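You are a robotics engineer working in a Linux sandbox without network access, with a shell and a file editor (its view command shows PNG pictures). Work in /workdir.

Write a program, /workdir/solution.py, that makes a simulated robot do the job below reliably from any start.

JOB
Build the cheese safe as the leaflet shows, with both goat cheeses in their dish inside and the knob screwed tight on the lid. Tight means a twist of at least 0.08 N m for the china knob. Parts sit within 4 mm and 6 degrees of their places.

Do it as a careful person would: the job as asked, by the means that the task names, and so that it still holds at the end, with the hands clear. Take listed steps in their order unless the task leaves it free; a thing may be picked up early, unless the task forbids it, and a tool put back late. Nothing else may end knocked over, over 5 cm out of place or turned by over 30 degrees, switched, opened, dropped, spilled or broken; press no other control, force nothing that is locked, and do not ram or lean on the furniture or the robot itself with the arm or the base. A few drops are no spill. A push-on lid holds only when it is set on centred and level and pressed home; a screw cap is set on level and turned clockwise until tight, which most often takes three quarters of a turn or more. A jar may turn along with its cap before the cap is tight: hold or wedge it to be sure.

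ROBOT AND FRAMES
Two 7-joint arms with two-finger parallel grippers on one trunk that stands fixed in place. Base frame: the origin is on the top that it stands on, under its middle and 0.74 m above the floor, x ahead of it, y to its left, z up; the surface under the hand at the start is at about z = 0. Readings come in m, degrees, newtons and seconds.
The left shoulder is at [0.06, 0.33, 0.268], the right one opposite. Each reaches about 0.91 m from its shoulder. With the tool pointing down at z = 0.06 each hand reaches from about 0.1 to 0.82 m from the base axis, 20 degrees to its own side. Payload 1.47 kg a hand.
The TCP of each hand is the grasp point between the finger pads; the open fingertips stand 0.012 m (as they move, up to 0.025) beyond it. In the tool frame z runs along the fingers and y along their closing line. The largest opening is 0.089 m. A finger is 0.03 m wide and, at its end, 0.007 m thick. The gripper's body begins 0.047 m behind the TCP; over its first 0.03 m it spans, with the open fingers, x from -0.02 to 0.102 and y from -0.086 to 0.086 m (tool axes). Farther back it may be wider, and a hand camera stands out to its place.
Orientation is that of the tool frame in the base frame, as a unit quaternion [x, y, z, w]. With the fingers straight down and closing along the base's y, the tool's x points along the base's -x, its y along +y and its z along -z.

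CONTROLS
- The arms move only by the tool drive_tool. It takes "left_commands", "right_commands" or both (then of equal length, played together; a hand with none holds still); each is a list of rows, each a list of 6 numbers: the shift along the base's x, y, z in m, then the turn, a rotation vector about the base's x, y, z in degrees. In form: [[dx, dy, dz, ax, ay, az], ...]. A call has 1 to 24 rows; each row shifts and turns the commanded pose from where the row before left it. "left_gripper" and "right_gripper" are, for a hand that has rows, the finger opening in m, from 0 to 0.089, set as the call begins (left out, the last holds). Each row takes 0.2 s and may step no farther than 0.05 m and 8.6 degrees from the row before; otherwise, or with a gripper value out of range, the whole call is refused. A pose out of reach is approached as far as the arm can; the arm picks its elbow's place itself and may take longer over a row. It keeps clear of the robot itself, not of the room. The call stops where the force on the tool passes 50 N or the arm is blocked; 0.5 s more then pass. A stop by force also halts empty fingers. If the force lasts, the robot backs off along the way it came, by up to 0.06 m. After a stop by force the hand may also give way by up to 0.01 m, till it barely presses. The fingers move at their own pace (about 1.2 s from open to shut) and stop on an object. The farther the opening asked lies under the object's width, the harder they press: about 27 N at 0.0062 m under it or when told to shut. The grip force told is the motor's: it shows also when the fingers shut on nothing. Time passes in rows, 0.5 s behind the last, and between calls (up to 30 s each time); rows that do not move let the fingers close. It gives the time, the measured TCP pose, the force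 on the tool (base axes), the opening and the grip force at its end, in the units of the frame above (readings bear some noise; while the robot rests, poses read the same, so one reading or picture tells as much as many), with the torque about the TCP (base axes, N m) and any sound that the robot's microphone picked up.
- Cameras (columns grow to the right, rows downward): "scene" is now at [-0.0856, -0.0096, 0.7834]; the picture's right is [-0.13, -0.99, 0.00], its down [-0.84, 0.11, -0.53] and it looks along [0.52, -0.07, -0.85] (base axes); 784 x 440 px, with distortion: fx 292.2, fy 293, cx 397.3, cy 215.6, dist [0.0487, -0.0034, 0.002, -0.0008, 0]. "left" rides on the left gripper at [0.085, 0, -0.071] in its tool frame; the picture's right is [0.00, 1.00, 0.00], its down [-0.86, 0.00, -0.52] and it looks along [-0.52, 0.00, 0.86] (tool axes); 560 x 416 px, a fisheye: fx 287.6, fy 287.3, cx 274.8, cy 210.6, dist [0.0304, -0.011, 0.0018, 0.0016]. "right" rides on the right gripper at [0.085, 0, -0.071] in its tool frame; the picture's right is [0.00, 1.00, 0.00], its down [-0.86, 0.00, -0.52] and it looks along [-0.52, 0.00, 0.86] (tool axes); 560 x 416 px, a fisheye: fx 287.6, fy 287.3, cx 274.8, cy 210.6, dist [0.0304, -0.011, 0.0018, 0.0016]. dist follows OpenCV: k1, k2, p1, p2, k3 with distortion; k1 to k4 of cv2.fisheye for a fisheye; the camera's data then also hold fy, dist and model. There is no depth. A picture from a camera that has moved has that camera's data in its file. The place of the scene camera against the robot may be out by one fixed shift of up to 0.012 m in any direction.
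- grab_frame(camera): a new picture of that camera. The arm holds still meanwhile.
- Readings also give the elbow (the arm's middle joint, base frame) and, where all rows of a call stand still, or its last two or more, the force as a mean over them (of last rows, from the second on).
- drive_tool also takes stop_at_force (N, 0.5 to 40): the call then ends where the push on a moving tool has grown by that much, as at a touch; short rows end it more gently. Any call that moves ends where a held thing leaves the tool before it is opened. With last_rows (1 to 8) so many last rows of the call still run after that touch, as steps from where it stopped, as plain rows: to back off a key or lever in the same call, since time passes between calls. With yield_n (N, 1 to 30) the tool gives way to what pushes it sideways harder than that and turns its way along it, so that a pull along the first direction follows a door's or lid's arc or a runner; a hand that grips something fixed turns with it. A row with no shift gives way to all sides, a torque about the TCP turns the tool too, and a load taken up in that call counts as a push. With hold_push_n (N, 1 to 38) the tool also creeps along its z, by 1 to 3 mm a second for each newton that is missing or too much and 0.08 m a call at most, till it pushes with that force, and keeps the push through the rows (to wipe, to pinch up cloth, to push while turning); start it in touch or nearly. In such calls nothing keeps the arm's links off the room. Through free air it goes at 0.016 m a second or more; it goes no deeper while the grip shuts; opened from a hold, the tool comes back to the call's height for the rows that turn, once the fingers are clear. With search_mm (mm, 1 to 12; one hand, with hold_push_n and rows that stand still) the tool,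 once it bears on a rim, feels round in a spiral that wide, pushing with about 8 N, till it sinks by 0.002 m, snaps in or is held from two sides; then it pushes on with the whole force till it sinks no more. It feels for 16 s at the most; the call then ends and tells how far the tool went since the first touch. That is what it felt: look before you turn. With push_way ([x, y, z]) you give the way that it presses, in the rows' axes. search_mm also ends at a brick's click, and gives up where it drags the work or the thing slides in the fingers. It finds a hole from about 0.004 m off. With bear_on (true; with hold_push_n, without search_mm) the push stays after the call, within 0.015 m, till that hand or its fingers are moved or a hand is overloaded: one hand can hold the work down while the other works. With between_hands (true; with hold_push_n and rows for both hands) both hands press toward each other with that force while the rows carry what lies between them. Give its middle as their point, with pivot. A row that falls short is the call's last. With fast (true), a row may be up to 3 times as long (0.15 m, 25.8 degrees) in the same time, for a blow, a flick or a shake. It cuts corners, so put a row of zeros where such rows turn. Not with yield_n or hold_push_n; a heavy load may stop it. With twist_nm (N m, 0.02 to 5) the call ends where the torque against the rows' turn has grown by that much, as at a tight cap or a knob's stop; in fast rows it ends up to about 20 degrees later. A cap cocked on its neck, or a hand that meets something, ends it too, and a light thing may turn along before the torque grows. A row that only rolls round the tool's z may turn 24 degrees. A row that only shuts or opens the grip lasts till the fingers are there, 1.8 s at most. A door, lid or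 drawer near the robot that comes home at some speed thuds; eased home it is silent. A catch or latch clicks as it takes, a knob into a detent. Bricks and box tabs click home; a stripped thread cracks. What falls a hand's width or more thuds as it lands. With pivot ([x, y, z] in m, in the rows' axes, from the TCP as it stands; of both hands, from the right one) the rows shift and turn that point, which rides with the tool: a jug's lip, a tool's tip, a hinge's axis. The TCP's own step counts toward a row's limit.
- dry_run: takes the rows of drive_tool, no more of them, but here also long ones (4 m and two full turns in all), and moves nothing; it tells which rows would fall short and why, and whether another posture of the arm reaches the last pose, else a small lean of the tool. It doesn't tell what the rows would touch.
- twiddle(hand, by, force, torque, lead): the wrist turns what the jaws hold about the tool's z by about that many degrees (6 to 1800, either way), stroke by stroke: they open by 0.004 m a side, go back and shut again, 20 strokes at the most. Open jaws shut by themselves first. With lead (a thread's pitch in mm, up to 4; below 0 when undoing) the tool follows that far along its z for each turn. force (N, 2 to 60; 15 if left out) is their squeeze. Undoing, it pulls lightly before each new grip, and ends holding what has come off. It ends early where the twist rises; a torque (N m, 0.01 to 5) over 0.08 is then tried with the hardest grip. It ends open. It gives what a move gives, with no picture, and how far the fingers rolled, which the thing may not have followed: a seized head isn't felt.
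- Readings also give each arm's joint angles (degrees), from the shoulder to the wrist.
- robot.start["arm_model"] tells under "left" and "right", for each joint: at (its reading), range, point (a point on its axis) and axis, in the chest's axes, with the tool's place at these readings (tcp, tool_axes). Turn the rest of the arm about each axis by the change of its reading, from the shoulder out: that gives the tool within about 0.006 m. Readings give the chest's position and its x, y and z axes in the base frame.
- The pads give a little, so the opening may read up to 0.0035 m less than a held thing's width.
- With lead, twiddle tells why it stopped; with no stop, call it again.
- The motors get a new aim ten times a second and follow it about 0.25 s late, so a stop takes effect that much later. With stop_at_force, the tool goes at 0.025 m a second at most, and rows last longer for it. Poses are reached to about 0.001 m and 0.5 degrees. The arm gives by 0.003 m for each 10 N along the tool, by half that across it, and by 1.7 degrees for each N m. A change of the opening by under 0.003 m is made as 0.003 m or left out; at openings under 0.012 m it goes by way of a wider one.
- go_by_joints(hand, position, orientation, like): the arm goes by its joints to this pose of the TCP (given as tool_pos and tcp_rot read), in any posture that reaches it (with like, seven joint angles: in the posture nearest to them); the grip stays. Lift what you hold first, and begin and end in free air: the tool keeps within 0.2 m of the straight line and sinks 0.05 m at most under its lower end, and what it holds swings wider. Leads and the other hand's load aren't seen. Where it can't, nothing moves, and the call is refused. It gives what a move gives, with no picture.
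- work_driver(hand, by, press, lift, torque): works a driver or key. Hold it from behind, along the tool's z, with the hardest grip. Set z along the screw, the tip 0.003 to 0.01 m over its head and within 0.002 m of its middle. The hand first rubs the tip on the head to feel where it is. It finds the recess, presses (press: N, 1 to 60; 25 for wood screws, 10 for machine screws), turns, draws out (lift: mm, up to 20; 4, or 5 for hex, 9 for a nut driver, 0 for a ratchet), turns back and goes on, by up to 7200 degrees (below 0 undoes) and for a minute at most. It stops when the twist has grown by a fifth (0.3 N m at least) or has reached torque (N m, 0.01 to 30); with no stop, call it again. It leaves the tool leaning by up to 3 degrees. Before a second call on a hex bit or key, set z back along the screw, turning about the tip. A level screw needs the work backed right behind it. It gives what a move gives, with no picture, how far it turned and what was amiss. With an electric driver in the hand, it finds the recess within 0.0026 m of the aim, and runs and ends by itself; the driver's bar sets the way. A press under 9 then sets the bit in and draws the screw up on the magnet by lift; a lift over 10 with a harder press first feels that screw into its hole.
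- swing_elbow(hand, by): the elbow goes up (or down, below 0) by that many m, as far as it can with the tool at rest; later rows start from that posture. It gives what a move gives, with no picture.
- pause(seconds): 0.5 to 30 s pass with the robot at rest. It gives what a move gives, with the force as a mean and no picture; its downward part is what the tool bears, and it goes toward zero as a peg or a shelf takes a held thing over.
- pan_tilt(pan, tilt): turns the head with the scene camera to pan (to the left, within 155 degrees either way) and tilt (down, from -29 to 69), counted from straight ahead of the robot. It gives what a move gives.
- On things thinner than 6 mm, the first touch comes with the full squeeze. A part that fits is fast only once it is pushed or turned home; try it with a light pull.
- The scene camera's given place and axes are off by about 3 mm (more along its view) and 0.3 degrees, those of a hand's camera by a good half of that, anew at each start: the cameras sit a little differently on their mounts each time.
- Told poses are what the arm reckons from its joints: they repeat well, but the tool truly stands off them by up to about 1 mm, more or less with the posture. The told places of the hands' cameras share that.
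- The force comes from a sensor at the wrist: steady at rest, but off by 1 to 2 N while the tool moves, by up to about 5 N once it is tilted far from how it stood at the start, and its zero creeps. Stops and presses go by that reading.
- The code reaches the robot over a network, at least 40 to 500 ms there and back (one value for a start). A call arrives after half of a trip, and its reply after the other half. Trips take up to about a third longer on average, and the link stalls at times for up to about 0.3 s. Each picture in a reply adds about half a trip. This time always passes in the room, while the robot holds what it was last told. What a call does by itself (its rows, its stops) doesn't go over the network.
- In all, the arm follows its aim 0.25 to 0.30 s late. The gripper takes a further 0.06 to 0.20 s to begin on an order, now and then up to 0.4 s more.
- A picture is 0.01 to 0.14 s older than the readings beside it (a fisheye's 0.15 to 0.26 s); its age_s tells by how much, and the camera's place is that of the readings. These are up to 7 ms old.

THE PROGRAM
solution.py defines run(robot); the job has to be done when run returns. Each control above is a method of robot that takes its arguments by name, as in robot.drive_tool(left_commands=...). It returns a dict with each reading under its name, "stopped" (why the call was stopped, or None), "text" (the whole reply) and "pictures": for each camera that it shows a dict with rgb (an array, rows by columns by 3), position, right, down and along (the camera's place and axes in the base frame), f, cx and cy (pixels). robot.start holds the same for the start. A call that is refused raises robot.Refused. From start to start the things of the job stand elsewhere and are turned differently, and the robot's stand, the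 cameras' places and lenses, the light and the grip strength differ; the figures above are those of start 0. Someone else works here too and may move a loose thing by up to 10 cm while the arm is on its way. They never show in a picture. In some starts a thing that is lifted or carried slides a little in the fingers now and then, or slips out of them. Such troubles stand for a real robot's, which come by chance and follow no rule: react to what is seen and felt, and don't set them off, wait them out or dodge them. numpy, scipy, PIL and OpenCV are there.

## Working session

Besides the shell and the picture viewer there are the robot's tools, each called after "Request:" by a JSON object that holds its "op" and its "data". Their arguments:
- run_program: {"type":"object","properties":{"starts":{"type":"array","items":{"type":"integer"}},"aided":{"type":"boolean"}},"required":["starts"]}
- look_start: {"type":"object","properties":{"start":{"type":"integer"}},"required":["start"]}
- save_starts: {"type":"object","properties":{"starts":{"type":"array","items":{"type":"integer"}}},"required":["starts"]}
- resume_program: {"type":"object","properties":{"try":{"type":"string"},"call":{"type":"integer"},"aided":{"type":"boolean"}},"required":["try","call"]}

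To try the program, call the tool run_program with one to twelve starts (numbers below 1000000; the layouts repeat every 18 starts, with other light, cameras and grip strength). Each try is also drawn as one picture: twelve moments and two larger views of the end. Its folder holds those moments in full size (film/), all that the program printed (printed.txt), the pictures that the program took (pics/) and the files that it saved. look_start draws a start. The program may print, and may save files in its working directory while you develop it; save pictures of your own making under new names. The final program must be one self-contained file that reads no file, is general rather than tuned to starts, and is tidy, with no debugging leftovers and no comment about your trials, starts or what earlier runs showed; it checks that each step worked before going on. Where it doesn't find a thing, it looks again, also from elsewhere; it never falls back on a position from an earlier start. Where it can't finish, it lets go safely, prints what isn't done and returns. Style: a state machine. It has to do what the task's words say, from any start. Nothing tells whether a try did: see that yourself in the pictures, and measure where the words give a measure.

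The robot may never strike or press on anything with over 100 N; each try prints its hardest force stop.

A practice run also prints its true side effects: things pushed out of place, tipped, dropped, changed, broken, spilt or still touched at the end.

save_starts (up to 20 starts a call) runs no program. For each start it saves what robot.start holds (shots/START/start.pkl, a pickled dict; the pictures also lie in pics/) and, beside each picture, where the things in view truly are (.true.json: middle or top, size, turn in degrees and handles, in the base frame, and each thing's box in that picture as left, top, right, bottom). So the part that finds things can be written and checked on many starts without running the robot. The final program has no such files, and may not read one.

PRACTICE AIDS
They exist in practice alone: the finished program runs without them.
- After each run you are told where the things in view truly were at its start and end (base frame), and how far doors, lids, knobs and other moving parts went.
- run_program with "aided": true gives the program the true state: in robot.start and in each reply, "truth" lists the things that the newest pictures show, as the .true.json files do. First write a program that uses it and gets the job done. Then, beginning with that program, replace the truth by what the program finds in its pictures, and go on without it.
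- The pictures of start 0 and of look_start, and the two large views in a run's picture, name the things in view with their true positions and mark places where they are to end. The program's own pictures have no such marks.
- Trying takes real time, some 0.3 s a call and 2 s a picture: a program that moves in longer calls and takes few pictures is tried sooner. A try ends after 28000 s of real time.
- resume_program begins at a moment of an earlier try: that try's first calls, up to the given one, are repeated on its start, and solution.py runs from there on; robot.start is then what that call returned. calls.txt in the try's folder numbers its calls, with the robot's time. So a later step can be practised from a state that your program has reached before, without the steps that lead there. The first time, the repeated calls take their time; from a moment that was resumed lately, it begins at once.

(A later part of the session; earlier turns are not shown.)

```bash
cd /workdir && cat dev/src/a_geom.py dev/src/b_shapes.py dev/src/c_vision.py
```

```text
"""Builds the cheese safe: dish, cheeses, posts, long panels, short panels, lid and knob.

The hand cameras find each part by its edges. A state machine takes the parts to their places in
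the leaflet's order and checks each move by sight and by touch before it goes on.
"""
import copy
from dataclasses import dataclass, field
from enum import Enum, auto
from itertools import product

import cv2
import numpy as np
from scipy.ndimage import maximum_filter1d
from scipy.spatial.transform import Rotation

MM = 1e-3
UP = np.array([0.0, 0.0, 1.0])


class Trouble(Exception):
    """Something did not go as it should."""


class OutOfReach(Trouble):
    """An arm cannot get to a pose."""


# ---------------------------------------------------------------- poses (4 x 4 matrices) and boxes

def unit(v):
    return v / (np.linalg.norm(v, axis=-1, keepdims=True) + 1e-12)


def frame(position=(0, 0, 0), rotation=np.eye(3)):
    pose = np.eye(4)
    pose[:3, :3], pose[:3, 3] = rotation, position
    return pose


def shift(x=0.0, y=0.0, z=0.0):
    return frame((x, y, z))


def turn(x=0.0, y=0.0, z=0.0):
    """A turn by a rotation vector in degrees."""
    return frame(rotation=cv2.Rodrigues(np.radians([x, y, z]))[0])


def nudge(step):
    """A small move, given in mm and degrees."""
    return shift(*np.multiply(step[:3], MM)) @ turn(*step[3:])


def inverse(pose):
    return frame(-pose[:3, :3].T @ pose[:3, 3], pose[:3, :3].T)


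def apply(pose, points):
    return points @ pose[:3, :3].T + pose[:3, 3]


def difference(start, end):
    """Shift (m) and rotation vector (degrees) that lead from one pose to another, in base axes."""
    rotation = Rotation.from_matrix(end[:3, :3] @ start[:3, :3].T)
    return np.r_[end[:3, 3] - start[:3, 3], rotation.as_rotvec(degrees=True)]


def moved(pose, step):
    return frame(pose[:3, 3] + step[:3], turn(*step[3:])[:3, :3] @ pose[:3, :3])


def apart(first, second):
    """Distance (m) and angle (degrees) between two poses."""
    step = difference(first, second)
    return np.linalg.norm(step[:3]), np.linalg.norm(step[3:])


def near(first, second, millimetres, degrees):
    distance, angle = apart(first, second)
    return distance < millimetres * MM and angle < degrees


def heading(pose):
    return np.degrees(np.arctan2(pose[1, 0], pose[0, 0]))


def tilt(pose):
    return np.degrees(np.arccos(np.clip(pose[2, 2], -1, 1)))


def box(middle, size):
    """A box as its pose and half sizes, from its middle and size in mm."""
    return shift(*np.multiply(middle, MM)), np.multiply(size, MM / 2)


def placed(pose, boxes, margin=0.0):
    return [(pose @ own, half + margin) for own, half in boxes]


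def corners(boxes):
    signs = np.array(list(product((-1, 1), repeat=3)))
    return np.vstack([apply(pose, signs * half) for pose, half in boxes])


def gap(first, second):
    """The least distance between two sets of boxes along separating axes; 0 or less if they meet."""
    if not first or not second:
        return np.inf
    (a, half_a), (b, half_b) = (map(np.array, zip(*boxes)) for boxes in (first, second))
    i, j = np.indices((len(a), len(b))).reshape(2, -1)
    axes_a, axes_b = a[i, :3, :3].transpose(0, 2, 1), b[j, :3, :3].transpose(0, 2, 1)
    across = unit(np.cross(axes_a[:, :, None], axes_b[:, None]).reshape(-1, 9, 3))
    axes = np.concatenate([axes_a, axes_b, across], 1)
    spans = (np.abs(axes @ (b[j, :3, 3:] - a[i, :3, 3:]))
             - np.abs(axes @ a[i, :3, :3]) @ half_a[i, :, None]
             - np.abs(axes @ b[j, :3, :3]) @ half_b[j, :, None])
    return spans.max(1).min()


def hidden(eye, points, boxes):
    """Which points lie behind one of the boxes, as seen from the eye."""
    behind = np.zeros(len(points), bool)
    for pose, half in boxes:
        start = (eye - pose[:3, 3]) @ pose[:3, :3]
        rays = (points - eye) @ pose[:3, :3] + 1e-12
        low, high = (-half - start) / rays, (half - start) / rays
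        enter, leave = np.minimum(low, high).max(1), np.maximum(low, high).min(1)
        behind |= (enter < leave) & (enter < 1) & (leave > 0)
    return behind


# ---------------------------------------------------------------- shapes (measures in mm)

def rectangle(length, width, x=0, y=0):
    return np.array([(-1, -1), (1, -1), (1, 1), (-1, 1)]) * (length / 2, width / 2) + (x, y)


def circle(radius, x=0, count=48):
    angles = np.linspace(0, 2 * np.pi, count, endpoint=False)
    return np.c_[x + radius * np.cos(angles), radius * np.sin(angles)]


def loop(outline, z):
    points = np.c_[outline, np.full(len(outline), z)]
    return list(zip(points, np.roll(points, -1, 0)))


def uprights(outline, low, high):
    return [(np.r_[point, low], np.r_[point, high]) for point in outline]


def prism(outline, low, high):
    return loop(outline, low) + loop(outline, high) + uprights(outline, low, high)


class Angular:
    """A thing that shows fixed edges. Points are spaced along them, with at least so many on each."""

    def __init__(self, edges, boxes, spacing, least=1, solids=None):
        points, tangents = [], []
        for start, end in edges:
            count = max(least, int(np.linalg.norm(end - start) / spacing) - 1)
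            points += list(np.linspace(start, end, count + 2)[1:-1] * MM)
            tangents += [unit(end - start)] * count
        self.points, self.tangents, self.boxes = np.array(points), np.array(tangents), boxes
        self.hull, self.solids = corners(boxes), solids or boxes

    def outline(self, pose, picture):
        """Points on the edges that face the camera, with their directions, in the thing's frame."""
        own = placed(pose, self.solids, -0.05 * MM)
        seen = ~hidden(picture.eye, apply(pose, self.points), own)
        return self.points[seen], self.tangents[seen]


class Round:
    """A turned thing, made of convex pieces that are given as (radius, height) pairs."""

    def __init__(self, pieces, boxes):
        self.pieces = [np.vstack([np.c_[circle(radius), np.full(48, z)] for radius, z in piece]) * MM
                       for piece in pieces]
        self.boxes, self.hull = boxes, np.vstack(self.pieces)

    def outline(self, pose, picture):
        """Points on the silhouette, with their directions, in the thing's frame."""
        flat = [picture.project(apply(pose, piece)).astype(np.float32) for piece in self.pieces]
        hulls = [cv2.convexHull(pixels, returnPoints=False)[:, 0] for pixels in flat]
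        points, tangents = [], []
        for k, (piece, hull) in enumerate(zip(self.pieces, hulls)):
            ring = piece[np.r_[hull, hull[0]]]
            length = np.r_[0, np.cumsum(np.linalg.norm(np.diff(ring, axis=0), axis=1))]
            even = np.linspace(0, length[-1], 60, endpoint=False)
            ring = np.stack([np.interp(even, length, values) for values in ring.T], 1)
            others = [flat[n][hulls[n]] for n in range(len(flat)) if n != k]
            free = [all(cv2.pointPolygonTest(other, tuple(pixel), False) < 0 for other in others)
                    for pixel in picture.project(apply(pose, ring))]
            points.append(ring[free])
            tangents.append(unit(np.roll(ring, -1, 0) - np.roll(ring, 1, 0))[free])
        return np.vstack(points), np.vstack(tangents)


def drum(diameter, low, high):
    """Boxes that together come close to a cylinder."""
    plank = [box((0, 0, (low + high) / 2), (diameter, 0.41 * diameter, high - low))]
    return [placed(turn(z=angle), plank)[0] for angle in (0, 45, 90, 135)]


def board_shape():
    return Angular(loop(rectangle(310, 260), 10), [box((0, 0, 5), (310, 260, 10))], 6)


def base_shape():
    edges = loop(rectangle(196, 156), 26) + loop(rectangle(119, 59), 26)
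    for x, y in MORTISES:
        edges += loop(rectangle(21, 21, x, y), 26)
    return Angular(edges, [box((0, 0, 13), (196, 156, 26))], 3)


def dish_shape():
    edges = prism(rectangle(116, 56), 0, 16) + loop(circle(25, -28), 16) + loop(circle(25, 28), 16)
    return Angular(edges, [box((0, 0, 8), (116, 56, 16))], 3)


def cheese_shape():
    upper = [(21.3, 29.5), (20.7, 31.8), (19.1, 33.4), (16.8, 34)]
    return Round([upper + [(22, 17)] + [(radius, 34 - z) for radius, z in upper]], drum(44, 0, 34))


def knob_shape():
    head, neck = [(9.7, 13.5), (15, 18), (15, 28), (14, 30), (12, 31)], [(9.7, 0), (9.7, 13.5)]
    return Round([head, neck], drum(30, 16, 31) + drum(19, 0, 16))


def post_shape():
    """A square post with grooves along its +x and +y faces."""
    section = np.array([(-10, -10), (10, -10), (10, -3.5), (5, -3.5), (5, 3.5), (10, 3.5),
                        (10, 10), (3.5, 10), (3.5, 5), (-3.5, 5), (-3.5, 10), (-10, 10)])
    edges = loop(section, 0) + loop(section, 115) + uprights(section[np.abs(section).max(1) == 10], 0, 115)
    pieces = ((-2.5, -2.5, 15, 15), (0, -6.75, 20, 6.5), (-6.75, 0, 6.5, 20), (6.75, 6.75, 6.5, 6.5))
    solids = [box((x, y, 57.5), (length, width, 115)) for x, y, length, width in pieces]
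    return Angular(edges, [box((0, 0, 57.5), (20, 20, 115))], 6, 4, solids)


def panel_shape(length):
    """A frame with gauze in it; its bevels make it look a little thinner than it is."""
    window = [(np.r_[x0, y, z0], np.r_[x1, y, z1]) for y in (-2.75, 2.75)
              for (x0, z0, _), (x1, z1, _) in loop(rectangle(length - 26, 69, 0, 47.5), 0)]
    return Angular(prism(rectangle(length, 5.5), 0, 95) + window, [box((0, 0, 47.5), (length, 5.5, 95))], 7, 6)


def lid_shape():
    """The lid, from the underside of its plug up; the stud stands on top."""
    boxes = [box((0, 0, 12), (188, 148, 8)), box((0, 0, 4), (142, 102, 8)), box((0, 0, 22), (6, 6, 12))]
    return Angular(loop(rectangle(188, 148), 16), boxes, 3)


def fingertip(opening):
    """How far the fingertips stand beyond the TCP at this opening, in m."""
    return np.sqrt(0.055 ** 2 - (opening / 2 - 0.009) ** 2) - 0.030


def finger_boxes(opening):
    tip, inner = fingertip(opening) / MM, opening / 2 / MM
    parts = ((30, inner, inner + 7, 0, 19), (30, inner, inner + 13, 18, 45), (36, max(inner - 6, 6), inner + 38, 42, 68))
    return [box((0, side * (near + far) / 2, tip - (front + back) / 2), (width, far - near, back - front))
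            for side in (-1, 1) for width, near, far, front, back in parts]


def hand_boxes(opening):
    return finger_boxes(opening) + HAND_BODY


# Palm, camera, the gripper's body and the wrist, in the tool's frame.
HAND_BODY = [box((0, 0, -62), (44, 172, 30)), box((62, 0, -85), (84, 50, 76)),
             box((0, 0, -125), (84, 130, 100)), box((0, 0, -235), (100, 100, 120))]
MORTISES = [(-75, -55), (75, -55), (75, 55), (-75, 55)]
DOWN = turn(y=180)
STANDING, OVERTURNED = np.eye(4), turn(x=180)
LYING = turn(x=90)


# ---------------------------------------------------------------- seeing

class Picture:
    """A hand camera's fisheye picture, with the tool's pose and the camera's mount on it."""

    def __init__(self, data, tool, mount, opening):
        self.rgb = np.asarray(data["rgb"], np.float32)
        self.logarithm = np.log(cv2.GaussianBlur(self.rgb, (0, 0), 0.7) + 25)
        self.focal, self.middle = np.array([data["f"], data["fy"]]), np.array([data["cx"], data["cy"]])
        self.lens = [*data["dist"][::-1], 1]
        self.tool = tool
        self.set_pose(tool @ mount)
        rows, columns = np.indices(self.rgb.shape[:2])
        inside = np.hypot(columns - self.middle[0], rows - self.middle[1]) < 1.04 * self.focal[0]
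        inside &= rows - self.middle[1] < np.where(abs(columns - self.middle[0]) < 14, 0.645, 0.57) * self.focal[1]
        self.clear = np.zeros(rows.shape, np.uint8)
        self.clear[6:-6, 6:-6] = inside[6:-6, 6:-6]
        self.field, self.pads = self.clear.copy(), placed(tool, finger_boxes(opening)[::3], -0.3 * MM)
        for finger in placed(tool, finger_boxes(opening), 1.5 * MM):
            shadow = cv2.convexHull(self.project(corners([finger])).astype(np.int32))
            cv2.fillConvexPoly(self.clear, shadow, 0)

    def set_pose(self, pose):
        self.pose, self.eye = pose, pose[:3, 3]

    def from_pose(self, pose):
        other = copy.copy(self)
        other.set_pose(pose)
        return other

    def in_hand(self):
        """The picture for a look at what the fingers hold: that lies before them, not behind."""
        other = copy.copy(self)
        other.clear = self.field
        return other

    def project(self, points):
        local = (points - self.eye) @ self.pose[:3, :3]
        radius = np.hypot(local[..., 0], local[..., 1]) + 1e-12
        angle = np.minimum(np.arctan2(radius, local[..., 2]), 1.5)
        bent = angle * np.polyval(self.lens, angle * angle)
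        return local[..., :2] * (bent / radius)[..., None] * self.focal + self.middle

    def shows(self, pixels):
        return sample(self.clear, pixels, cv2.INTER_NEAREST) > 0

    def edges(self, shape, pose, blinds):
        """The shape's visible edge points and directions, in its own frame."""
        points, tangents = shape.outline(pose, self)
        if not len(points):
            return points, tangents
        world = apply(pose, points)
        seen = self.shows(self.project(world)[None])[0] & ~hidden(self.eye, world, blinds)
        return points[seen], tangents[seen]

    def across(self, pose, points, tangents):
        """Where edge points fall in the picture, and the direction across the edge there."""
        pixels = self.project(apply(pose, points))
        along = unit(self.project(apply(pose, points + tangents * MM)) - pixels)
        return pixels, along[:, ::-1] * (1, -1)


def sample(image, pixels, interpolation=cv2.INTER_LINEAR):
    return cv2.remap(image, pixels.astype(np.float32), None, interpolation)


def trace(picture, shape, pose, blinds, reach):
    """Seeks each edge point within some pixels across its edge: points, pixels, normals, weights."""
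    points, tangents = picture.edges(shape, pose, blinds)
    if not len(points):
        return points, np.zeros((0, 2)), np.zeros((0, 2)), np.zeros(0)
    pixels, normals = picture.across(pose, points, tangents)
    steps = np.arange(-reach - 1, reach + 1.1, 0.5)
    lines = pixels[:, None] + steps[:, None] * normals[:, None]
    along = (normals[:, ::-1] * (1, -1))[:, None]
    profile = sum(sample(picture.rgb, lines + k * along, cv2.INTER_CUBIC) for k in (-1, 0, 1)) / 3
    slope = np.linalg.norm(profile[:, 2:] - profile[:, :-2], axis=2)
    before, middle, after, steps = slope[:, :-2], slope[:, 1:-1], slope[:, 2:], steps[2:-2]
    merit = ((middle >= before) & (middle >= after)) * np.sqrt(middle) * np.exp(-0.5 * (steps / reach) ** 2)
    best = np.arange(len(points)), merit.argmax(1)
    bend = before[best] - 2 * middle[best] + after[best] - 1e-6
    offsets = steps[best[1]] + 0.25 * np.clip((before[best] - after[best]) / bend, -1, 1)
    weights = (merit[best] > 0) * np.clip(middle[best] / 20, 0, 1) ** 2
    return points, pixels + offsets[:, None] * normals, normals, weights


def agreement(shape, pose, pictures, blinds=(), way=None):
    """The share of the shape's visible edge that the pictures show at this pose; None if it is hidden.

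    With a way, only the edges count that lie across it and so would show a shift that way.
    """
    scores, shares = [], []
    for picture in pictures:
        points, pixels, normals, weights = trace(picture, shape, pose, blinds, 3)
        meant = picture.project(apply(pose, points))
        scores += list(weights * np.exp(-(((meant - pixels) * normals).sum(1) / 0.8) ** 2))
        if way is not None:
            shares += list((unit(picture.project(apply(pose, points) + way * MM) - meant) * normals).sum(1) ** 2)
    return np.average(scores, weights=shares or None) if len(scores) >= 25 else None


def fit(shape, pose, pictures, doubt, blinds=(), about=None, reaches=(5, 3, 2, 1.5), mount_doubt=()):
    """Moves a pose till the shape's edges lie on those in the pictures.

    The doubts (mm and degrees, in the thing's axes or those of about) say how far off the pose may
    be. With mount_doubt the camera's mount is adjusted as well. Returns the pose and that adjustment.
    """
    about = pose if about is None else about
    doubt, own = np.r_[doubt, mount_doubt] + 1e-4, inverse(about) @ pose
    change = np.zeros(len(doubt))

    def state(change):
        views = [p.from_pose(p.pose @ nudge(change[6:])) for p in pictures] if mount_doubt else pictures
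        return about @ nudge(change[:6]) @ own, views

    def misses(change, traces):
        now, views = state(change)
        return np.concatenate([((view.project(apply(now, points)) - pixels) * normals).sum(1)
                               for view, (points, pixels, normals, _) in zip(views, traces)])

    for reach in reaches:
        now, views = state(change)
        traces = [trace(view, shape, now, blinds, reach) for view in views]
        strength = np.concatenate([found[3] for found in traces])
        miss = misses(change, traces)
        slopes = np.stack([misses(change + step, traces) - miss
                           for step in 0.01 * np.eye(len(doubt))], 1) / 0.01
        step = np.zeros(len(doubt))
        for power in (0.5, 1, 1):
            weights = strength / (1 + ((miss + slopes @ step) / (0.25 * reach)) ** 2) ** power
            normal = slopes.T @ (slopes * weights[:, None]) + np.diag(doubt ** -2)
            step = -np.linalg.solve(normal, slopes.T @ (weights * miss) + change / doubt ** 2)
        change += step
    return state(change)[0], change[6:]


def fit_edge_on(shape, pose, picture):
    """Moves a held panel in its own plane till its corners and joints lie on marks in the picture."""
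    image, end = cv2.blur(picture.logarithm, (5, 1)), shape.hull[:, 0].max() / MM
    before, after = np.roll(image, 2, 0) - image, np.roll(image, -2, 0) - image
    steps = np.linalg.norm(cv2.Sobel(image, -1, 0, 1), axis=2)
    lines = 2 * (np.minimum(abs(before), abs(after)) * (before * after > 0)).sum(2)
    steps, lines = (marks / (maximum_filter1d(marks, 5, 0) + 0.25) for marks in (steps, lines))
    green = image @ np.float32([-1, 2, -1])
    green = cv2.blur(np.clip((green - np.median(green) - 0.06) / 0.12, 0, 1), (1, 5))
    over, under = np.roll(green, 5, 0), np.roll(green, -5, 0)
    inner = 0.5 + 0.5 * np.minimum(over, under)
    maps = {"near end": steps * np.maximum(under - over, 0), "far end": steps * np.maximum(over - under, 0),
            "corner": 0.6 * maximum_filter1d(steps * inner, 5, 0), "joint": lines * inner}

    spots = [(side * along, 0, height) for along in (end, end - 13) for side in (-1, 1) for height in (0, 95)]
    spots, joints = apply(pose, np.array(spots) * MM), np.arange(8) >= 4
    seen = ~hidden(picture.eye, spots, placed(pose, shape.boxes, -0.05 * MM))
    rows = picture.project(spots[seen])[:, 1]
    x, z, pitch = np.meshgrid(np.arange(-6, 6.1, 0.25), np.arange(-8, 26, 0.5), np.arange(-12, 12.1, 0.25))
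    cos, sin = np.cos(np.radians(pitch)), np.sin(np.radians(pitch))
    merit = -0.15 * np.sqrt(np.abs(x) / 2 + np.abs(z) / 5 + np.abs(pitch) / 2)
    for (a, b, c), row, joint in zip(apply(inverse(picture.tool), spots[seen]), rows, joints[seen]):
        name = "joint" if joint else "near end" if row == rows.min() else "far end" if row == rows.max() else "corner"
        local = np.stack([a * cos + c * sin + x * MM, np.full(x.shape, b), c * cos - a * sin + z * MM], -1)
        pixels = picture.project(apply(picture.tool, local)).reshape(len(x), -1, 2)
        merit += sample(maps[name] * picture.clear, pixels).reshape(x.shape)
    best = np.unravel_index(merit.argmax(), merit.shape)
    return picture.tool @ nudge((x[best], 0, z[best], 0, pitch[best], 0)) @ inverse(picture.tool) @ pose


def fit_held(shape, pose, picture, roll):
    """Finds a held thing that may have slid or turned in the fingers; roll is the doubt about its turn."""
    pictures, fits = [picture.in_hand()], [(0.2, pose)]
    for slide in (0, -3, 3, 6, 9, 12, 15, 18, 21, 24, 27):
        guess = shift(z=-slide * MM) @ pose
        for doubt, reaches in (((0.1, 0.5, 1.5, 0, 0, 0), (5, 3)), ((1, 0.5, 1, 0.3, 1, roll), (5, 3, 2, 1.5))):
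            guess = fit(shape, guess, pictures, doubt, picture.pads, picture.tool, reaches)[0]
        score = agreement(shape, guess, pictures, picture.pads, UP) or 0
        fits.append((score - 0.03 * min(apart(pose, guess)[0] / MM, 3), guess))
    return max(fits, key=lambda entry: entry[0])[1]


def notches(pose, pictures, blinds):
    """For each side of a standing post, how unlike the plain middle of its top the spot of a groove looks."""
    spots = np.array([(x, y, 115) for x in (6.5, 8) for y in (-2, 0, 2)] + [(0, 0, 115)]) * MM
    points = np.array([apply(pose @ turn(z=angle), spots) for angle in (0, 90, 180, 270)])
    contrasts = [np.zeros(4)]
    for picture in pictures:
        pixels = picture.project(points)
        if picture.shows(pixels).all() and not hidden(picture.eye, points.reshape(-1, 3), blinds).any():
            colours = sample(picture.logarithm, pixels)
            contrasts.append(np.tanh(2 * np.linalg.norm(colours[:, :-1] - colours[:, -1:], axis=2)).mean(1))
    return np.sum(contrasts, 0) / max(len(contrasts) - 1, 1)


class Overview:
    """The edges of several pictures, laid over each other on level planes."""

    CELL, DIRECTIONS = 2 * MM, 12
    XS, YS = np.arange(-0.04, 0.70, CELL), np.arange(-0.66, 0.62, CELL)

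    def __init__(self, pictures):
        self.pictures, self.planes = pictures, {}

    def plane(self, height):
        """One map of edge strength for each direction across an edge."""
        level = round(height / 0.004)
        if level not in self.planes:
            grid = np.stack(np.broadcast_arrays(self.XS[:, None], self.YS, level * 0.004), -1)
            angles = np.linspace(0, np.pi, self.DIRECTIONS, endpoint=False)
            total, views = np.zeros((self.DIRECTIONS, *grid.shape[:2]), np.float32), 0.1
            for picture in self.pictures:
                pixels = picture.project(grid)
                flat = sample(picture.logarithm, pixels)
                dx, dy = cv2.Sobel(flat, -1, 0, 1, scale=0.25), cv2.Sobel(flat, -1, 1, 0, scale=0.25)
                xx, xy, yy = (np.einsum("ijk,ijk->ij", a, b) for a, b in ((dx, dx), (dx, dy), (dy, dy)))
                weight = np.float32(picture.shows(pixels) * unit(picture.eye - grid)[..., 2] ** 4)
                weight *= weight > 0.15
                strength = (xx + yy) / (xx + yy + 0.12 ** 2)
                for k, angle in enumerate(np.float32(2 * angles)):
                    match = ((xx - yy) * np.cos(angle) + 2 * xy * np.sin(angle)) / (xx + yy + 1e-9)
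                    total[k] += weight * cv2.dilate(strength * np.maximum(match, 0) ** 3, np.ones((3, 3)))
                views = views + weight
            self.planes[level] = total / views
        return self.planes[level]

    def guesses(self, shape, rest, period, count):
        """The likeliest poses of a thing that rests like this, turned about the vertical."""
        above = self.pictures[0].from_pose(shift(z=0.5) @ DOWN)
        points, tangents = shape.outline(rest, above)
        points, tangents = apply(rest, points), tangents @ rest[:3, :3].T
        top = np.flatnonzero(points[:, 2] > points[:, 2].max() - 4 * MM)
        top = top[np.linspace(0, len(top) - 1, min(len(top), 48)).astype(int)]
        points, tangents = points[top], tangents[top]
        size = np.hypot(points[:, 0], points[:, 1]).max() / self.CELL
        border, maps = int(size) + 2, self.plane(points[:, 2].mean())
        rows, columns = maps.shape[1:]
        maps = np.pad(maps, ((0, 0), (border, border), (border, border)))
        best, best_yaw = np.zeros((rows, columns), np.float32), np.zeros((rows, columns))
        for yaw in np.linspace(0, period, int(np.radians(period) * size / 2) + 1, endpoint=False):
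            cells = np.round(apply(turn(z=yaw), points)[:, :2] / self.CELL).astype(int) + border
            angles = np.arctan2(tangents[:, 1], tangents[:, 0]) + np.radians(yaw + 90)
            score = np.zeros((rows, columns), np.float32)
            for (i, j), k in zip(cells, np.round(angles / np.pi * self.DIRECTIONS).astype(int)):
                score += maps[k % self.DIRECTIONS, i:i + rows, j:j + columns]
            np.copyto(best_yaw, yaw, where=score > best)
            np.maximum(best, score, out=best)
        poses = []
        for _ in range(count):
            i, j = np.unravel_index(best.argmax(), best.shape)
            poses.append((best[i, j] / len(points), shift(self.XS[i], self.YS[j]) @ turn(z=best_yaw[i, j]) @ rest))
            cv2.circle(best, (int(j), int(i)), 8, 0, -1)
        return poses
```

```bash
cd /workdir && cat dev/src/d_world.py dev/src/e_search.py
```

```text
# ---------------------------------------------------------------- the parts and their places

@dataclass(eq=False)
class Kind:
    """A kind of thing, and how it is held and put in. Measures are in mm and degrees."""
    name: str
    shape: object
    count: int
    period: int             # it looks the same after this turn about its axis; 0 if it is round
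    rests: tuple            # how it may stand or lie, the usual way first
    flip: object = None     # a turn upside down that leaves it looking the same
    ways: int = 180         # the turn from one way of gripping it to the next
    pinch: float = 0        # where the pads bear, above its foot
    reach: float = 0        # how far the fingertips go beyond that
    width: float = 0        # its width between the pads
    closing: float = 0      # the opening to ask for to hold it
    depth: float = 0        # how far it sinks into its place
    play: float = 0         # how far it can shift in its place

    def turns(self, pose):
        return [pose @ turn(z=angle) for angle in range(0, 360, self.period or 30)]

    def flips(self, pose):
        return [pose] if self.flip is None else [pose, pose @ self.flip]

    def likeness(self, pose, other):
        """Of the poses that cannot be told from this one, the one that is turned most like the other."""
        poses = [turned for flipped in self.flips(pose) for turned in self.turns(flipped)]
        if not self.period:
            poses = [flipped @ turn(z=heading(inverse(flipped) @ other)) for flipped in self.flips(pose)]
        return min(poses, key=lambda candidate: apart(candidate, other)[1])


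BOARD = Kind("board", board_shape(), 2, 180, (STANDING,))
BASE = Kind("base", base_shape(), 1, 180, (STANDING,))
DISH = Kind("dish", dish_shape(), 1, 180, (STANDING,),
            pinch=11, reach=4, width=56, closing=50, depth=5, play=3)
CHEESE = Kind("cheese", cheese_shape(), 2, 0, (STANDING, turn(y=25), turn(y=90)), shift(z=34 * MM) @ OVERTURNED,
              ways=30, pinch=17, reach=7, width=44, closing=41.8, depth=7, play=6)
POST = Kind("post", post_shape(), 4, 360, (STANDING, turn(x=90), turn(x=-90)),
            shift(z=115 * MM) @ turn(z=90) @ OVERTURNED,
            ways=90, pinch=88, reach=12, width=20, closing=12, depth=20, play=1)
LONG_PANEL, SHORT_PANEL = (
    Kind(name, panel_shape(length), 2, 180, (STANDING, LYING), shift(z=95 * MM) @ OVERTURNED,
         pinch=83, reach=14, width=6, closing=0, depth=95, play=1)
    for name, length in (("long panel", 138), ("short panel", 98)))
LID = Kind("lid", lid_shape(), 1, 180, (STANDING,),
           ways=30, pinch=23, reach=5, width=6, closing=0, depth=8, play=2)
KNOB = Kind("knob", knob_shape(), 1, 0, (STANDING, OVERTURNED, turn(y=75), turn(y=105)),
            ways=30, pinch=22, reach=8, width=30, closing=24, depth=4.7, play=3)

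KINDS = (BOARD, BASE, LID, DISH, LONG_PANEL, SHORT_PANEL, POST, CHEESE, KNOB)
PANELS = (LONG_PANEL, SHORT_PANEL)
THREAD = 7.3 * MM           # the knob's place is where it sits on the stud; screwing takes it this far down


@dataclass
class Place:
    kind: Kind
    pose: np.ndarray        # in the base's frame
    supports: tuple = ()    # the places of the parts that hold it; none where the base does


# In the leaflet's order.
PLACES = ([Place(DISH, nudge((0, 0, 21, 0, 0, 0)))]
          + [Place(CHEESE, nudge((x, 0, 30, 0, 0, 0)), (0,)) for x in (-28, 28)]
          + [Place(POST, nudge((x, y, 6, 0, 0, 90 * k))) for k, (x, y) in enumerate(MORTISES)]
          + [Place(LONG_PANEL, nudge((0, y, 26, 0, 0, 0)), posts) for y, posts in ((-55, (3, 4)), (55, (5, 6)))]
          + [Place(SHORT_PANEL, nudge((x, 0, 26, 0, 0, 90)), posts) for x, posts in ((-75, (3, 6)), (75, (4, 5)))]
          + [Place(LID, nudge((0, 0, 113, 0, 0, 0)), (3, 4, 5, 6)), Place(KNOB, shift(z=129 * MM + THREAD), (11,))])

SHOULDERS = {"left": np.array([0.06, 0.33]), "right": np.array([0.06, -0.33])}
TABLE = [box((300, 0, -50), (2000, 2000, 100))]
TRUNK = drum(100, 0, 400) + [column for x, y in SHOULDERS.values()
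                             for column in placed(shift(x, y), drum(126, 0, 15) + drum(96, 0, 400))]


@dataclass(eq=False)
class Thing:
    kind: Kind
    pose: np.ndarray
    place: int = None       # its index in PLACES, once it sits there

    def boxes(self, margin=0.0):
        return placed(self.pose, self.kind.shape.boxes, margin)

    def middle(self):
        own = self.kind.shape.hull
        return apply(self.pose, (own.min(0) + own.max(0)) / 2)

    def heights(self):
        return apply(self.pose, self.kind.shape.hull)[:, 2]


class World:
    """What is known of the things on the table."""

    def __init__(self):
        self.things, self.keep_out = [], []

    def without(self, thing):
        other = copy.copy(self)
        other.things = [known for known in self.things if known is not thing]
        return other

    def forget(self, thing):
        self.things = self.without(thing).things

    def all(self, kind):
        return [thing for thing in self.things if thing.kind is kind]

    def missing(self):
        return [kind for kind in KINDS if len(self.all(kind)) < kind.count]

    def at(self, place):
        return next((thing for thing in self.things if thing.place == place), None)

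    def open_places(self):
        return [place for place in range(len(PLACES)) if not self.at(place)]

    def supports(self, place):
        """The things that hold a part in this place."""
        things = [self.at(other) for other in PLACES[place].supports]
        return things if things and all(things) else self.all(BASE)

    def pose_of(self, place, height=0):
        """Where a place is, going by the things that hold a part there; posts count so many mm over its foot."""
        things, pose = self.supports(place), PLACES[place].pose
        if things[0].kind is BASE:
            return things[0].pose @ pose
        if len(things) == 1:
            return things[0].pose @ inverse(PLACES[things[0].place].pose) @ pose
        seen, meant = self.posts_at(place, height)
        angle = np.angle(np.vdot(meant - meant.mean(), seen))
        origin = seen.mean() - meant.mean() * np.exp(1j * angle)
        return shift(origin.real, origin.imag) @ turn(z=np.degrees(angle)) @ pose

    def posts_at(self, place, height):
        """Where the posts round a place are and where the leaflet has them, as complex numbers; they may lean."""
        posts = self.supports(place)
        level = (PLACES[place].pose[2, 3] + height * MM - PLACES[posts[0].place].pose[2, 3]) * UP
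        return (np.array([complex(*apply(post.pose, level)[:2]) for post in posts]),
                np.array([complex(*PLACES[post.place].pose[:2, 3]) for post in posts]))

    def assign(self, thing):
        """Notes in which place a thing sits, if in any."""
        thing.place = None
        for place in self.open_places():
            if PLACES[place].kind is thing.kind:
                goal = self.pose_of(place)
                pose = thing.kind.likeness(thing.pose, goal)
                miss = difference(goal, pose)
                if thing.kind is KNOB:
                    miss[2] -= np.clip(miss[2], -THREAD, 0)
                if np.linalg.norm(miss[:3]) < 4 * MM and np.linalg.norm(miss[3:]) < 6:
                    thing.pose, thing.place = pose, place

    def boxes(self, *without):
        return [own for thing in self.things if thing not in without for own in thing.boxes()]

    def blinds(self, thing):
        """What may hide this thing's edges."""
        return [own for other in self.things if other is not thing and other.kind not in (BOARD, BASE, DISH)
                for own in other.boxes(0.5 * MM)]

    def move(self, thing, pose):
        """Notes a thing's new pose; the base takes along all that sits in it."""
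        if thing.kind is BASE:
            for other in self.things:
                if other.place is not None:
                    other.pose = pose @ inverse(thing.pose) @ other.pose
        thing.pose = pose

    def fence(self):
        """Keeps the hands off what lies behind the boards, and off the leaflet behind the lid's board."""
        board = min(self.all(BOARD), key=lambda thing: apart(thing.pose, self.all(LID)[0].pose)[0])
        edge = BOARD.likeness(board.pose, STANDING) @ shift(0.165)
        self.keep_out = (placed(edge, [box((150, 0, 35), (300, 1200, 70))])
                         + placed(edge @ turn(y=15), [box((100, -70, 150), (200, 500, 300))]))


# ---------------------------------------------------------------- finding things

SEEN = 0.4                  # the least agreement at which a thing counts as seen
STILL_THERE = 0.32          # the same for a thing that is known to be there
SEEN_CLOSE = 0.25           # the same in a single picture close up
ON_TABLE = (BOARD, BASE)
LEVELS = (0.010, 0, 0.026, 0.038, 0.129)        # heights at which a thing may stand, the usual two first


def measure(world, thing, pictures, doubt=(4, 4, 1.5), lean=0, reaches=(5, 3, 2, 1.5)):
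    """Fits a thing to the pictures; lean is the doubt about its lean. Gives its pose and agreement."""
    kind, blinds = thing.kind, world.blinds(thing)
    doubt = (*doubt[:2], 0 if kind in ON_TABLE else doubt[2], lean, lean, 3 if kind.period else lean)
    pose = fit(kind.shape, thing.pose, pictures, doubt, blinds, frame(thing.middle()), reaches)[0]
    if kind is POST and tilt(pose) < 10:
        sides = notches(pose, pictures, blinds)
        pairs = sides + np.roll(sides, -1) + (0.3, 0, 0, 0)
        pose = pose @ turn(z=90 * pairs.argmax())
    return pose, agreement(kind.shape, pose, pictures, blinds)


def confirmed(world, thing, pose, pictures, least):
    """Whether the pictures show a thing at a pose, its ends as well as its sides; None if it is hidden."""
    scores = [agreement(thing.kind.shape, pose, pictures, world.blinds(thing), way) for way in (None, *pose[:3, :3].T)]
    return None if scores[0] is None else scores[0] >= least and min(scores) >= 0.4 * least


def attitudes(thing):
    """Other ways in which a thing at this spot may stand, lie or lean, each with the doubt about its lean."""
    kind = thing.kind
    if kind.period:
        return [] if kind in ON_TABLE else [(thing.pose, 12)]
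    found = []
    for rest in kind.rests:
        upright = abs(rest[2, 2]) > 0.999
        for bearing in range(0, 360, 360 if upright else 60):
            pose = turn(z=bearing) @ rest
            found.append((frame(thing.middle() - Thing(kind, pose).middle()) @ pose, 0 if upright else 12))
    return found


def settle(world, thing, pictures):
    """Gives a thing the attitude that best explains the pictures, and tells its agreement."""
    best, others = (0, 0, thing.pose), world.boxes(thing) + TABLE
    for pose, lean in [(thing.pose, 0)] + attitudes(thing):
        trial = Thing(thing.kind, pose)
        for _ in range(2 if lean else 1):
            trial.pose, score = measure(world.without(thing), trial, pictures, (4, 4, 4 if lean else 1.5), lean)
        contact = gap(trial.boxes(), others)
        if score and contact > -5 * MM and (thing.kind.period or contact < 4 * MM):
            best = max(best, (score - 0.1 * (lean > 0), score, trial.pose), key=lambda entry: entry[0])
    thing.pose = best[2]
    if not thing.kind.period and 1 < tilt(thing.pose) < 179:
        axis = thing.pose[:3, 2]
        thing.pose = frame(thing.pose[:3, 3]) @ turn(z=np.degrees(np.arctan2(axis[1], axis[0]))) @ turn(y=tilt(thing.pose))
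    return best[1]


def seek(world, kind, overview, rests, levels):
    """Adds to the world the missing things of a kind that the pictures show resting like this."""
    pictures, guesses = overview.pictures, []
    for rest, level in product(rests, levels):
        rest = shift(z=level - Thing(kind, rest).heights().min()) @ rest
        for _, pose in overview.guesses(kind.shape, rest, kind.period, 3 * kind.count + 4):
            thing = Thing(kind, pose)
            if gap(thing.boxes(), world.boxes()) > -12 * MM:
                thing.pose, score = measure(world, thing, pictures)
                guesses.append((score or 0, thing))
    shortlist = []
    for _, thing in sorted(guesses, key=lambda entry: -entry[0]):
        if all(apart(thing.pose, other.pose)[0] > 4 * MM for other in shortlist):
            shortlist.append(thing)
    scores = [(settle(world, thing, pictures), thing) for thing in shortlist[:2 * kind.count + 3]]
    for score, thing in sorted(scores, key=lambda entry: -entry[0]):
        if score >= SEEN and len(world.all(kind)) < kind.count and gap(thing.boxes(), world.boxes()) > -5 * MM:
            world.things.append(thing)


def take_stock(world, pictures, kinds=KINDS):
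    """Checks the known things against the pictures, and seeks those that have gone or are unknown."""
    overview = Overview(pictures)
    for kind in kinds:
        known = world.all(kind)
        for thing in known:
            pose = measure(world, thing, pictures, (4, 4, 0.5), wobble(thing))[0]
            there = confirmed(world, thing, pose, pictures, STILL_THERE)
            if there:
                world.move(thing, pose)
            elif there is not None:
                world.forget(thing)
        usual = (0,) if kind in ON_TABLE else (0.022,) if kind is LID else LEVELS[:2]
        for rests, levels in ((kind.rests[:1], usual), (kind.rests, LEVELS))[:1 if kind in ON_TABLE else 2]:
            if len(world.all(kind)) < kind.count:
                seek(world, kind, overview, rests if kind.period else rests[:1], levels)
        if kind is BASE and known and world.all(BASE):
            base = world.all(BASE)[0]
            base.pose, pose = known[0].pose, BASE.likeness(base.pose, known[0].pose)
            world.move(base, pose)


def wobble(thing):
    """The doubt about a known thing's lean, in degrees: posts are loose in their mortises."""
    return 3 if 3.5 < tilt(thing.pose) < 176.5 else 1.5 * (thing.kind is POST and thing.place is not None)


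def calibrate(arm, world, pictures):
    """Works out where the camera truly sits on the hand, from several views of the level base."""
    base = world.all(BASE)[0]
    for reaches in ((8, 5, 3, 2), (2, 1.5)):
        views = [picture.from_pose(picture.tool @ arm.mount) for picture in pictures]
        base.pose, change = fit(BASE.shape, base.pose, views, (5, 5, 0, 0, 0, 2), world.blinds(base),
                                reaches=reaches, mount_doubt=(2, 2, 2, 0.3, 0.3, 0.3))
        arm.mount = arm.mount @ nudge(change)
    for picture in pictures:
        picture.set_pose(picture.tool @ arm.mount)
    if not near(arm.mount, arm.told_mount, 9, 1) or not confirmed(world, base, base.pose, pictures, SEEN):
        arm.mount = arm.told_mount
        world.forget(base)
        raise Trouble(f"the {arm.side} camera's views of the base do not agree")
```

```bash
cd /workdir && cat dev/src/f_arm.py dev/src/g_plan.py
```

```text
# ---------------------------------------------------------------- an arm

def camera_pose(data):
    axes = np.array([data["right"], data["down"], data["along"]]).T
    return frame(data["position"], Rotation.from_matrix(axes).as_matrix())


class Arm:
    """One arm: where it is told to be (aim), where it is (pose), and what it feels and sees."""

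    STILL = np.zeros(6)

    def __init__(self, robot, side):
        self.robot, self.side, self.shoulder = robot, side, SHOULDERS[side]
        self.outward = np.sign(self.shoulder[1])
        self.call(robot.pause, seconds=0.5)
        self.aim, self.parked, self.beyond = self.pose, False, []
        data = robot.grab_frame(camera=side)["pictures"][side]
        self.told_mount = self.mount = inverse(self.pose) @ camera_pose(data)

    def call(self, control, **arguments):
        try:
            reply = control(**arguments)
        except self.robot.Refused as refusal:
            raise Trouble(f"a move was refused ({refusal})") from refusal
        rotation = Rotation.from_quat(reply[f"{self.side}_tcp_rot"]).as_matrix()
        self.pose = frame(reply[f"{self.side}_tool_pos"], rotation)
        self.lift = reply[f"{self.side}_force"][2]
        self.width, self.squeeze = reply[f"{self.side}_grip_width"], reply[f"{self.side}_grasp_force"]
        return reply

    def look(self):
        data = self.robot.grab_frame(camera=self.side)["pictures"][self.side]
        self.pose = camera_pose(data) @ inverse(self.told_mount)
        return Picture(data, self.pose, self.mount, self.width)

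    def drive(self, rows, opening=None, guard=None):
        """Plays rows. With a guard (N) it may end at a touch, and tells whether it did."""
        options = {} if guard is None else {"stop_at_force": guard}
        if opening is not None:
            options[f"{self.side}_gripper"] = float(opening * MM)
        self.parked = False
        for first in range(0, len(rows), 24):
            batch = np.array(rows[first:first + 24])
            reply = self.call(self.robot.drive_tool, **{f"{self.side}_commands": batch.tolist()}, **options)
            if reply["stopped"]:
                self.aim = self.pose
                if guard is None or "left the tool" in reply["stopped"]:
                    raise Trouble(reply["stopped"])
                return True
            for row in batch:
                self.aim = moved(self.aim, row)
            if not near(self.pose, self.aim, *((2, 1.5) if "out of reach" in reply["text"] else (12, 6))):
                self.beyond.append(self.aim)
                self.aim = self.pose
                raise OutOfReach(f"the {self.side} hand did not get where it was sent")
        return False

    def follow(self, poses, step=30, rest=3, **options):
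        """Goes through the poses in steps of so many mm, and comes to rest."""
        rows = []
        for start, end in zip([self.aim, *poses], poses):
            distance, angle = apart(start, end)
            count = int(np.ceil(max(distance / (step * MM), angle / 8.4) - 1e-3))
            rows += [difference(start, end) / max(count, 1)] * count
        return self.drive(rows + [self.STILL] * rest, **options)

    def steer(self, pose, **options):
        """Goes to a pose in free air and makes up for what it misses it by; tells whether it touched something."""
        for _ in range(3):
            if self.follow([pose], **options):
                return True
            self.aim = moved(self.aim, 0.7 * difference(self.aim, self.pose))
            if near(self.pose, pose, 1, 0.5):
                break
        return False

    def grip(self, opening):
        self.drive([self.STILL] * 2, opening)

    def feel(self, distance, limit):
        """Goes down so many mm, one at a time, till the tool is borne up by that force."""
        for _ in range(round(distance)):
            if self.lift > limit:
                break
            self.drive([np.array([0, 0, -MM, 0, 0, 0]), self.STILL])

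    def reaches(self, poses):
        rows = [difference(start, end).tolist() for start, end in zip([self.aim, *poses], poses)]
        try:
            return "fall short" not in self.robot.dry_run(**{f"{self.side}_commands": rows})["text"]
        except self.robot.Refused:
            return False

    def unwind(self):
        """Takes up its plain posture where it stands."""
        bearing = -self.outward * self.polar(self.aim)[1]
        self.call(self.robot.go_by_joints, hand=self.side, position=self.aim[:3, 3].tolist(),
                  orientation=Rotation.from_matrix(self.aim[:3, :3]).as_quat().tolist(),
                  like=[float(bearing), 0, 0, 100, 0, 80, 0])

    def prepare(self, pose):
        """Makes sure that it can go on to a pose nearby, if need be in another posture."""
        if not self.reaches([pose]):
            self.unwind()
            if not self.reaches([pose]):
                self.beyond.append(pose)
                raise OutOfReach(f"the {self.side} hand cannot reach its goal")

    def twiddle(self, **arguments):
        reply = self.call(self.robot.twiddle, hand=self.side, **arguments)
        self.aim = self.pose
        return reply

    def polar(self, pose):
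        """A tool pose as radius and bearing from the shoulder, height, yaw from that bearing, and lean."""
        x, y = pose[:2, 3] - self.shoulder
        bearing = np.degrees(np.arctan2(y, x))
        lean = unit(np.cross(pose[:3, 2], UP)) * (180 - tilt(pose))
        yaw = heading(turn(*-lean) @ pose @ DOWN)
        return np.r_[np.hypot(x, y), bearing, pose[2, 3], (yaw - bearing) % 360, apply(turn(z=-yaw), lean)[:2]]

    def unpolar(self, radius, bearing, height, yaw=180, *lean):
        return shift(*self.shoulder, height) @ turn(z=bearing) @ shift(radius) @ turn(z=yaw) @ turn(*lean) @ DOWN


# ---------------------------------------------------------------- planning

CLEARANCE = 30 * MM
HOLDERS = [box((300, 0, 0), (2000, 2000, 50))]      # holders and clips stand about this high


@dataclass
class Job:
    """The move of one thing."""
    arm: Arm
    thing: Thing
    grip: np.ndarray        # the tool's pose in the thing's frame
    opening: float          # how many mm the fingers are open on the way to it and from it
    goal: np.ndarray
    place: int              # None where the thing is only set down
    depth: float            # how many mm it sinks in at the goal
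    rounds: int = 0         # how often it has failed to go in
    origin: np.ndarray = None       # where the thing was taken from, as long as it may be put back there

    def boxes(self):
        """The hand with its load, in the tool's frame."""
        return hand_boxes(self.opening * MM) + placed(inverse(self.grip), self.thing.kind.shape.boxes)


def cleared(pose, boxes, obstacles):
    """The pose, raised till the boxes that ride on it are well clear of the obstacles."""
    while (lack := CLEARANCE - gap(placed(pose, boxes), obstacles)) > 0 and pose[2, 3] < 0.45:
        pose = shift(z=np.clip(lack, 5 * MM, CLEARANCE)) @ pose
    return pose


def route(arm, start, end, boxes, obstacles):
    """Poses that lead up from the start, out from the trunk and round the shoulder, to over the end."""
    keys = [arm.polar(pose) for pose in (start, start, end, end)]
    for key, pose in ((keys[1], start), (keys[2], end)):
        key[:2] = arm.polar(shift(max(pose[0, 3], 0.29), pose[1, 3]) @ DOWN)[:2]
    line = [keys[0]]
    for first, second in zip(keys, keys[1:]):
        radius, bearing, _, yaw, *lean = second - first
        length = np.hypot(radius, np.radians(bearing) * max(first[0], second[0]))
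        count = np.ceil(max(length / 0.04, (abs(bearing + yaw) + np.linalg.norm(lean)) / 13) - 1e-3)
        line += list(np.linspace(first, second, int(count) + 1)[1:])
    line = np.array(line)
    heights = [cleared(arm.unpolar(*point), boxes, obstacles + HOLDERS)[2, 3] for point in line]
    heights = maximum_filter1d(heights, 3)
    line[:, 2] = np.minimum(np.maximum.accumulate(heights), np.maximum.accumulate(heights[::-1])[::-1])
    return [arm.unpolar(*point) for point in line]


def thinned(path):
    return [path[k] for k in np.unique(np.linspace(0, len(path) - 1, 10).round().astype(int))]


def grips(kind):
    """The tool's poses on a thing, in its frame, each with an opening and a penalty for a poorer hold."""
    holds = ((0, 0, kind.reach, 18), (1, 7, 4, 18), (1, -7, 4, 18), (2, 0, kind.reach, 9), (3, 0, 0, 18), (4, 0, 1, 8))
    for way, pitch, (penalty, aside, reach, spare) in product(range(0, 360, kind.ways), range(-150, 151, 15), holds):
        grip = shift(z=kind.pinch * MM) @ turn(z=way) @ DOWN @ turn(y=pitch)
        yield penalty, grip @ shift(aside * MM, 0, reach * MM - fingertip(kind.width * MM)), kind.width + spare


def strain(arm, tool):
    """How awkward a tool pose is for an arm; infinite if it is plainly out of reach."""
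    lean = 180 - tilt(tool)
    wrist = np.linalg.norm(tool[:2, 3] - 0.27 * tool[:2, 2] - arm.shoulder)
    yaw = abs(arm.polar(tool)[3] - 180)
    if lean > 62 or yaw > 165 or not 0.2 < wrist < 0.73 or any(near(tool, pose, 15, 10) for pose in arm.beyond):
        return np.inf
    other = np.linalg.norm(tool[:2, 3] - 0.15 * tool[:2, 2] - arm.shoulder * (1, -1))
    cramp = 50 * max(0.24 - wrist, 0) + 30 * max(wrist - 0.6, 0) + 60 * max(0.23 - other, 0)
    return lean / 12 + (yaw / 130) ** 2 + 2 * wrist + cramp


def has_room(world, job, pose):
    """Whether the hand, open or shut, is free when the job's thing is in this pose."""
    kind, tool = job.thing.kind, pose @ job.grip
    others = world.boxes(job.thing) + TABLE + TRUNK + world.keep_out
    fingers = finger_boxes(job.opening * MM) + finger_boxes(kind.width * MM)
    return (gap(placed(tool, fingers), others) > 1.4 * MM
            and gap(placed(tool, HAND_BODY), others + placed(pose, kind.shape.boxes)) > 6 * MM)


def jobs(world, arms, things, goals):
    """The ways of taking one of the things to one of the goals, the easiest first."""
    kind, options = things[0].kind, []
    for arm, thing, (penalty, grip, opening) in product(arms, things, grips(kind)):
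        axial = grip[2, 2] < -0.999 and np.allclose(grip[:2, 3], 0)
        for pose in kind.flips(thing.pose):
            first = penalty + strain(arm, pose @ grip)
            for place, goal in goals if first < np.inf else ():
                if axial or kind is not KNOB or place is None:
                    job = Job(arm, thing, grip, opening, goal, place, 0 if place is None else kind.depth)
                    options.append((first + strain(arm, goal @ grip), pose, job))
    known = {}
    for cost, pose, job in sorted(options, key=lambda option: option[0]):
        if cost == np.inf:
            return
        for end in (pose, job.goal):
            key = landmark(end @ job.grip), job.opening
            if key not in known:
                known[key] = has_room(world, job, end)
            if not known[key]:
                break
        else:
            yield pose, job


def landmark(pose):
    """A key that is the same for poses that are all but the same."""
    return tuple(np.round(np.r_[pose[:3, 3] / (2 * MM), pose[:3, :3].ravel() * 20]).astype(int))


def free_spots(world, thing, arms):
    """For each arm the roomiest spots on the table near the thing, where it can be gripped anew."""
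    others, spots = world.boxes(thing) + TRUNK + world.keep_out, []
    for x, y in product(np.arange(0.14, 0.5, 0.03), np.arange(-0.55, 0.43, 0.03)):
        room = gap([box((x / MM, y / MM, 20), (30, 30, 40))], others)
        if room > 20 * MM:
            spots.append((0.05 * apart(shift(x, y), thing.pose)[0] - min(room, 0.07), x, y))
    chosen = set()
    for arm in arms:
        near = [(x, y) for _, x, y in sorted(spots) if 0.27 < np.linalg.norm((x, y) - arm.shoulder) < 0.65]
        chosen.update(near[:1] + [spot for spot in near if np.linalg.norm(np.subtract(spot, near[0])) > 0.1][:1])
    return sorted(chosen)
```

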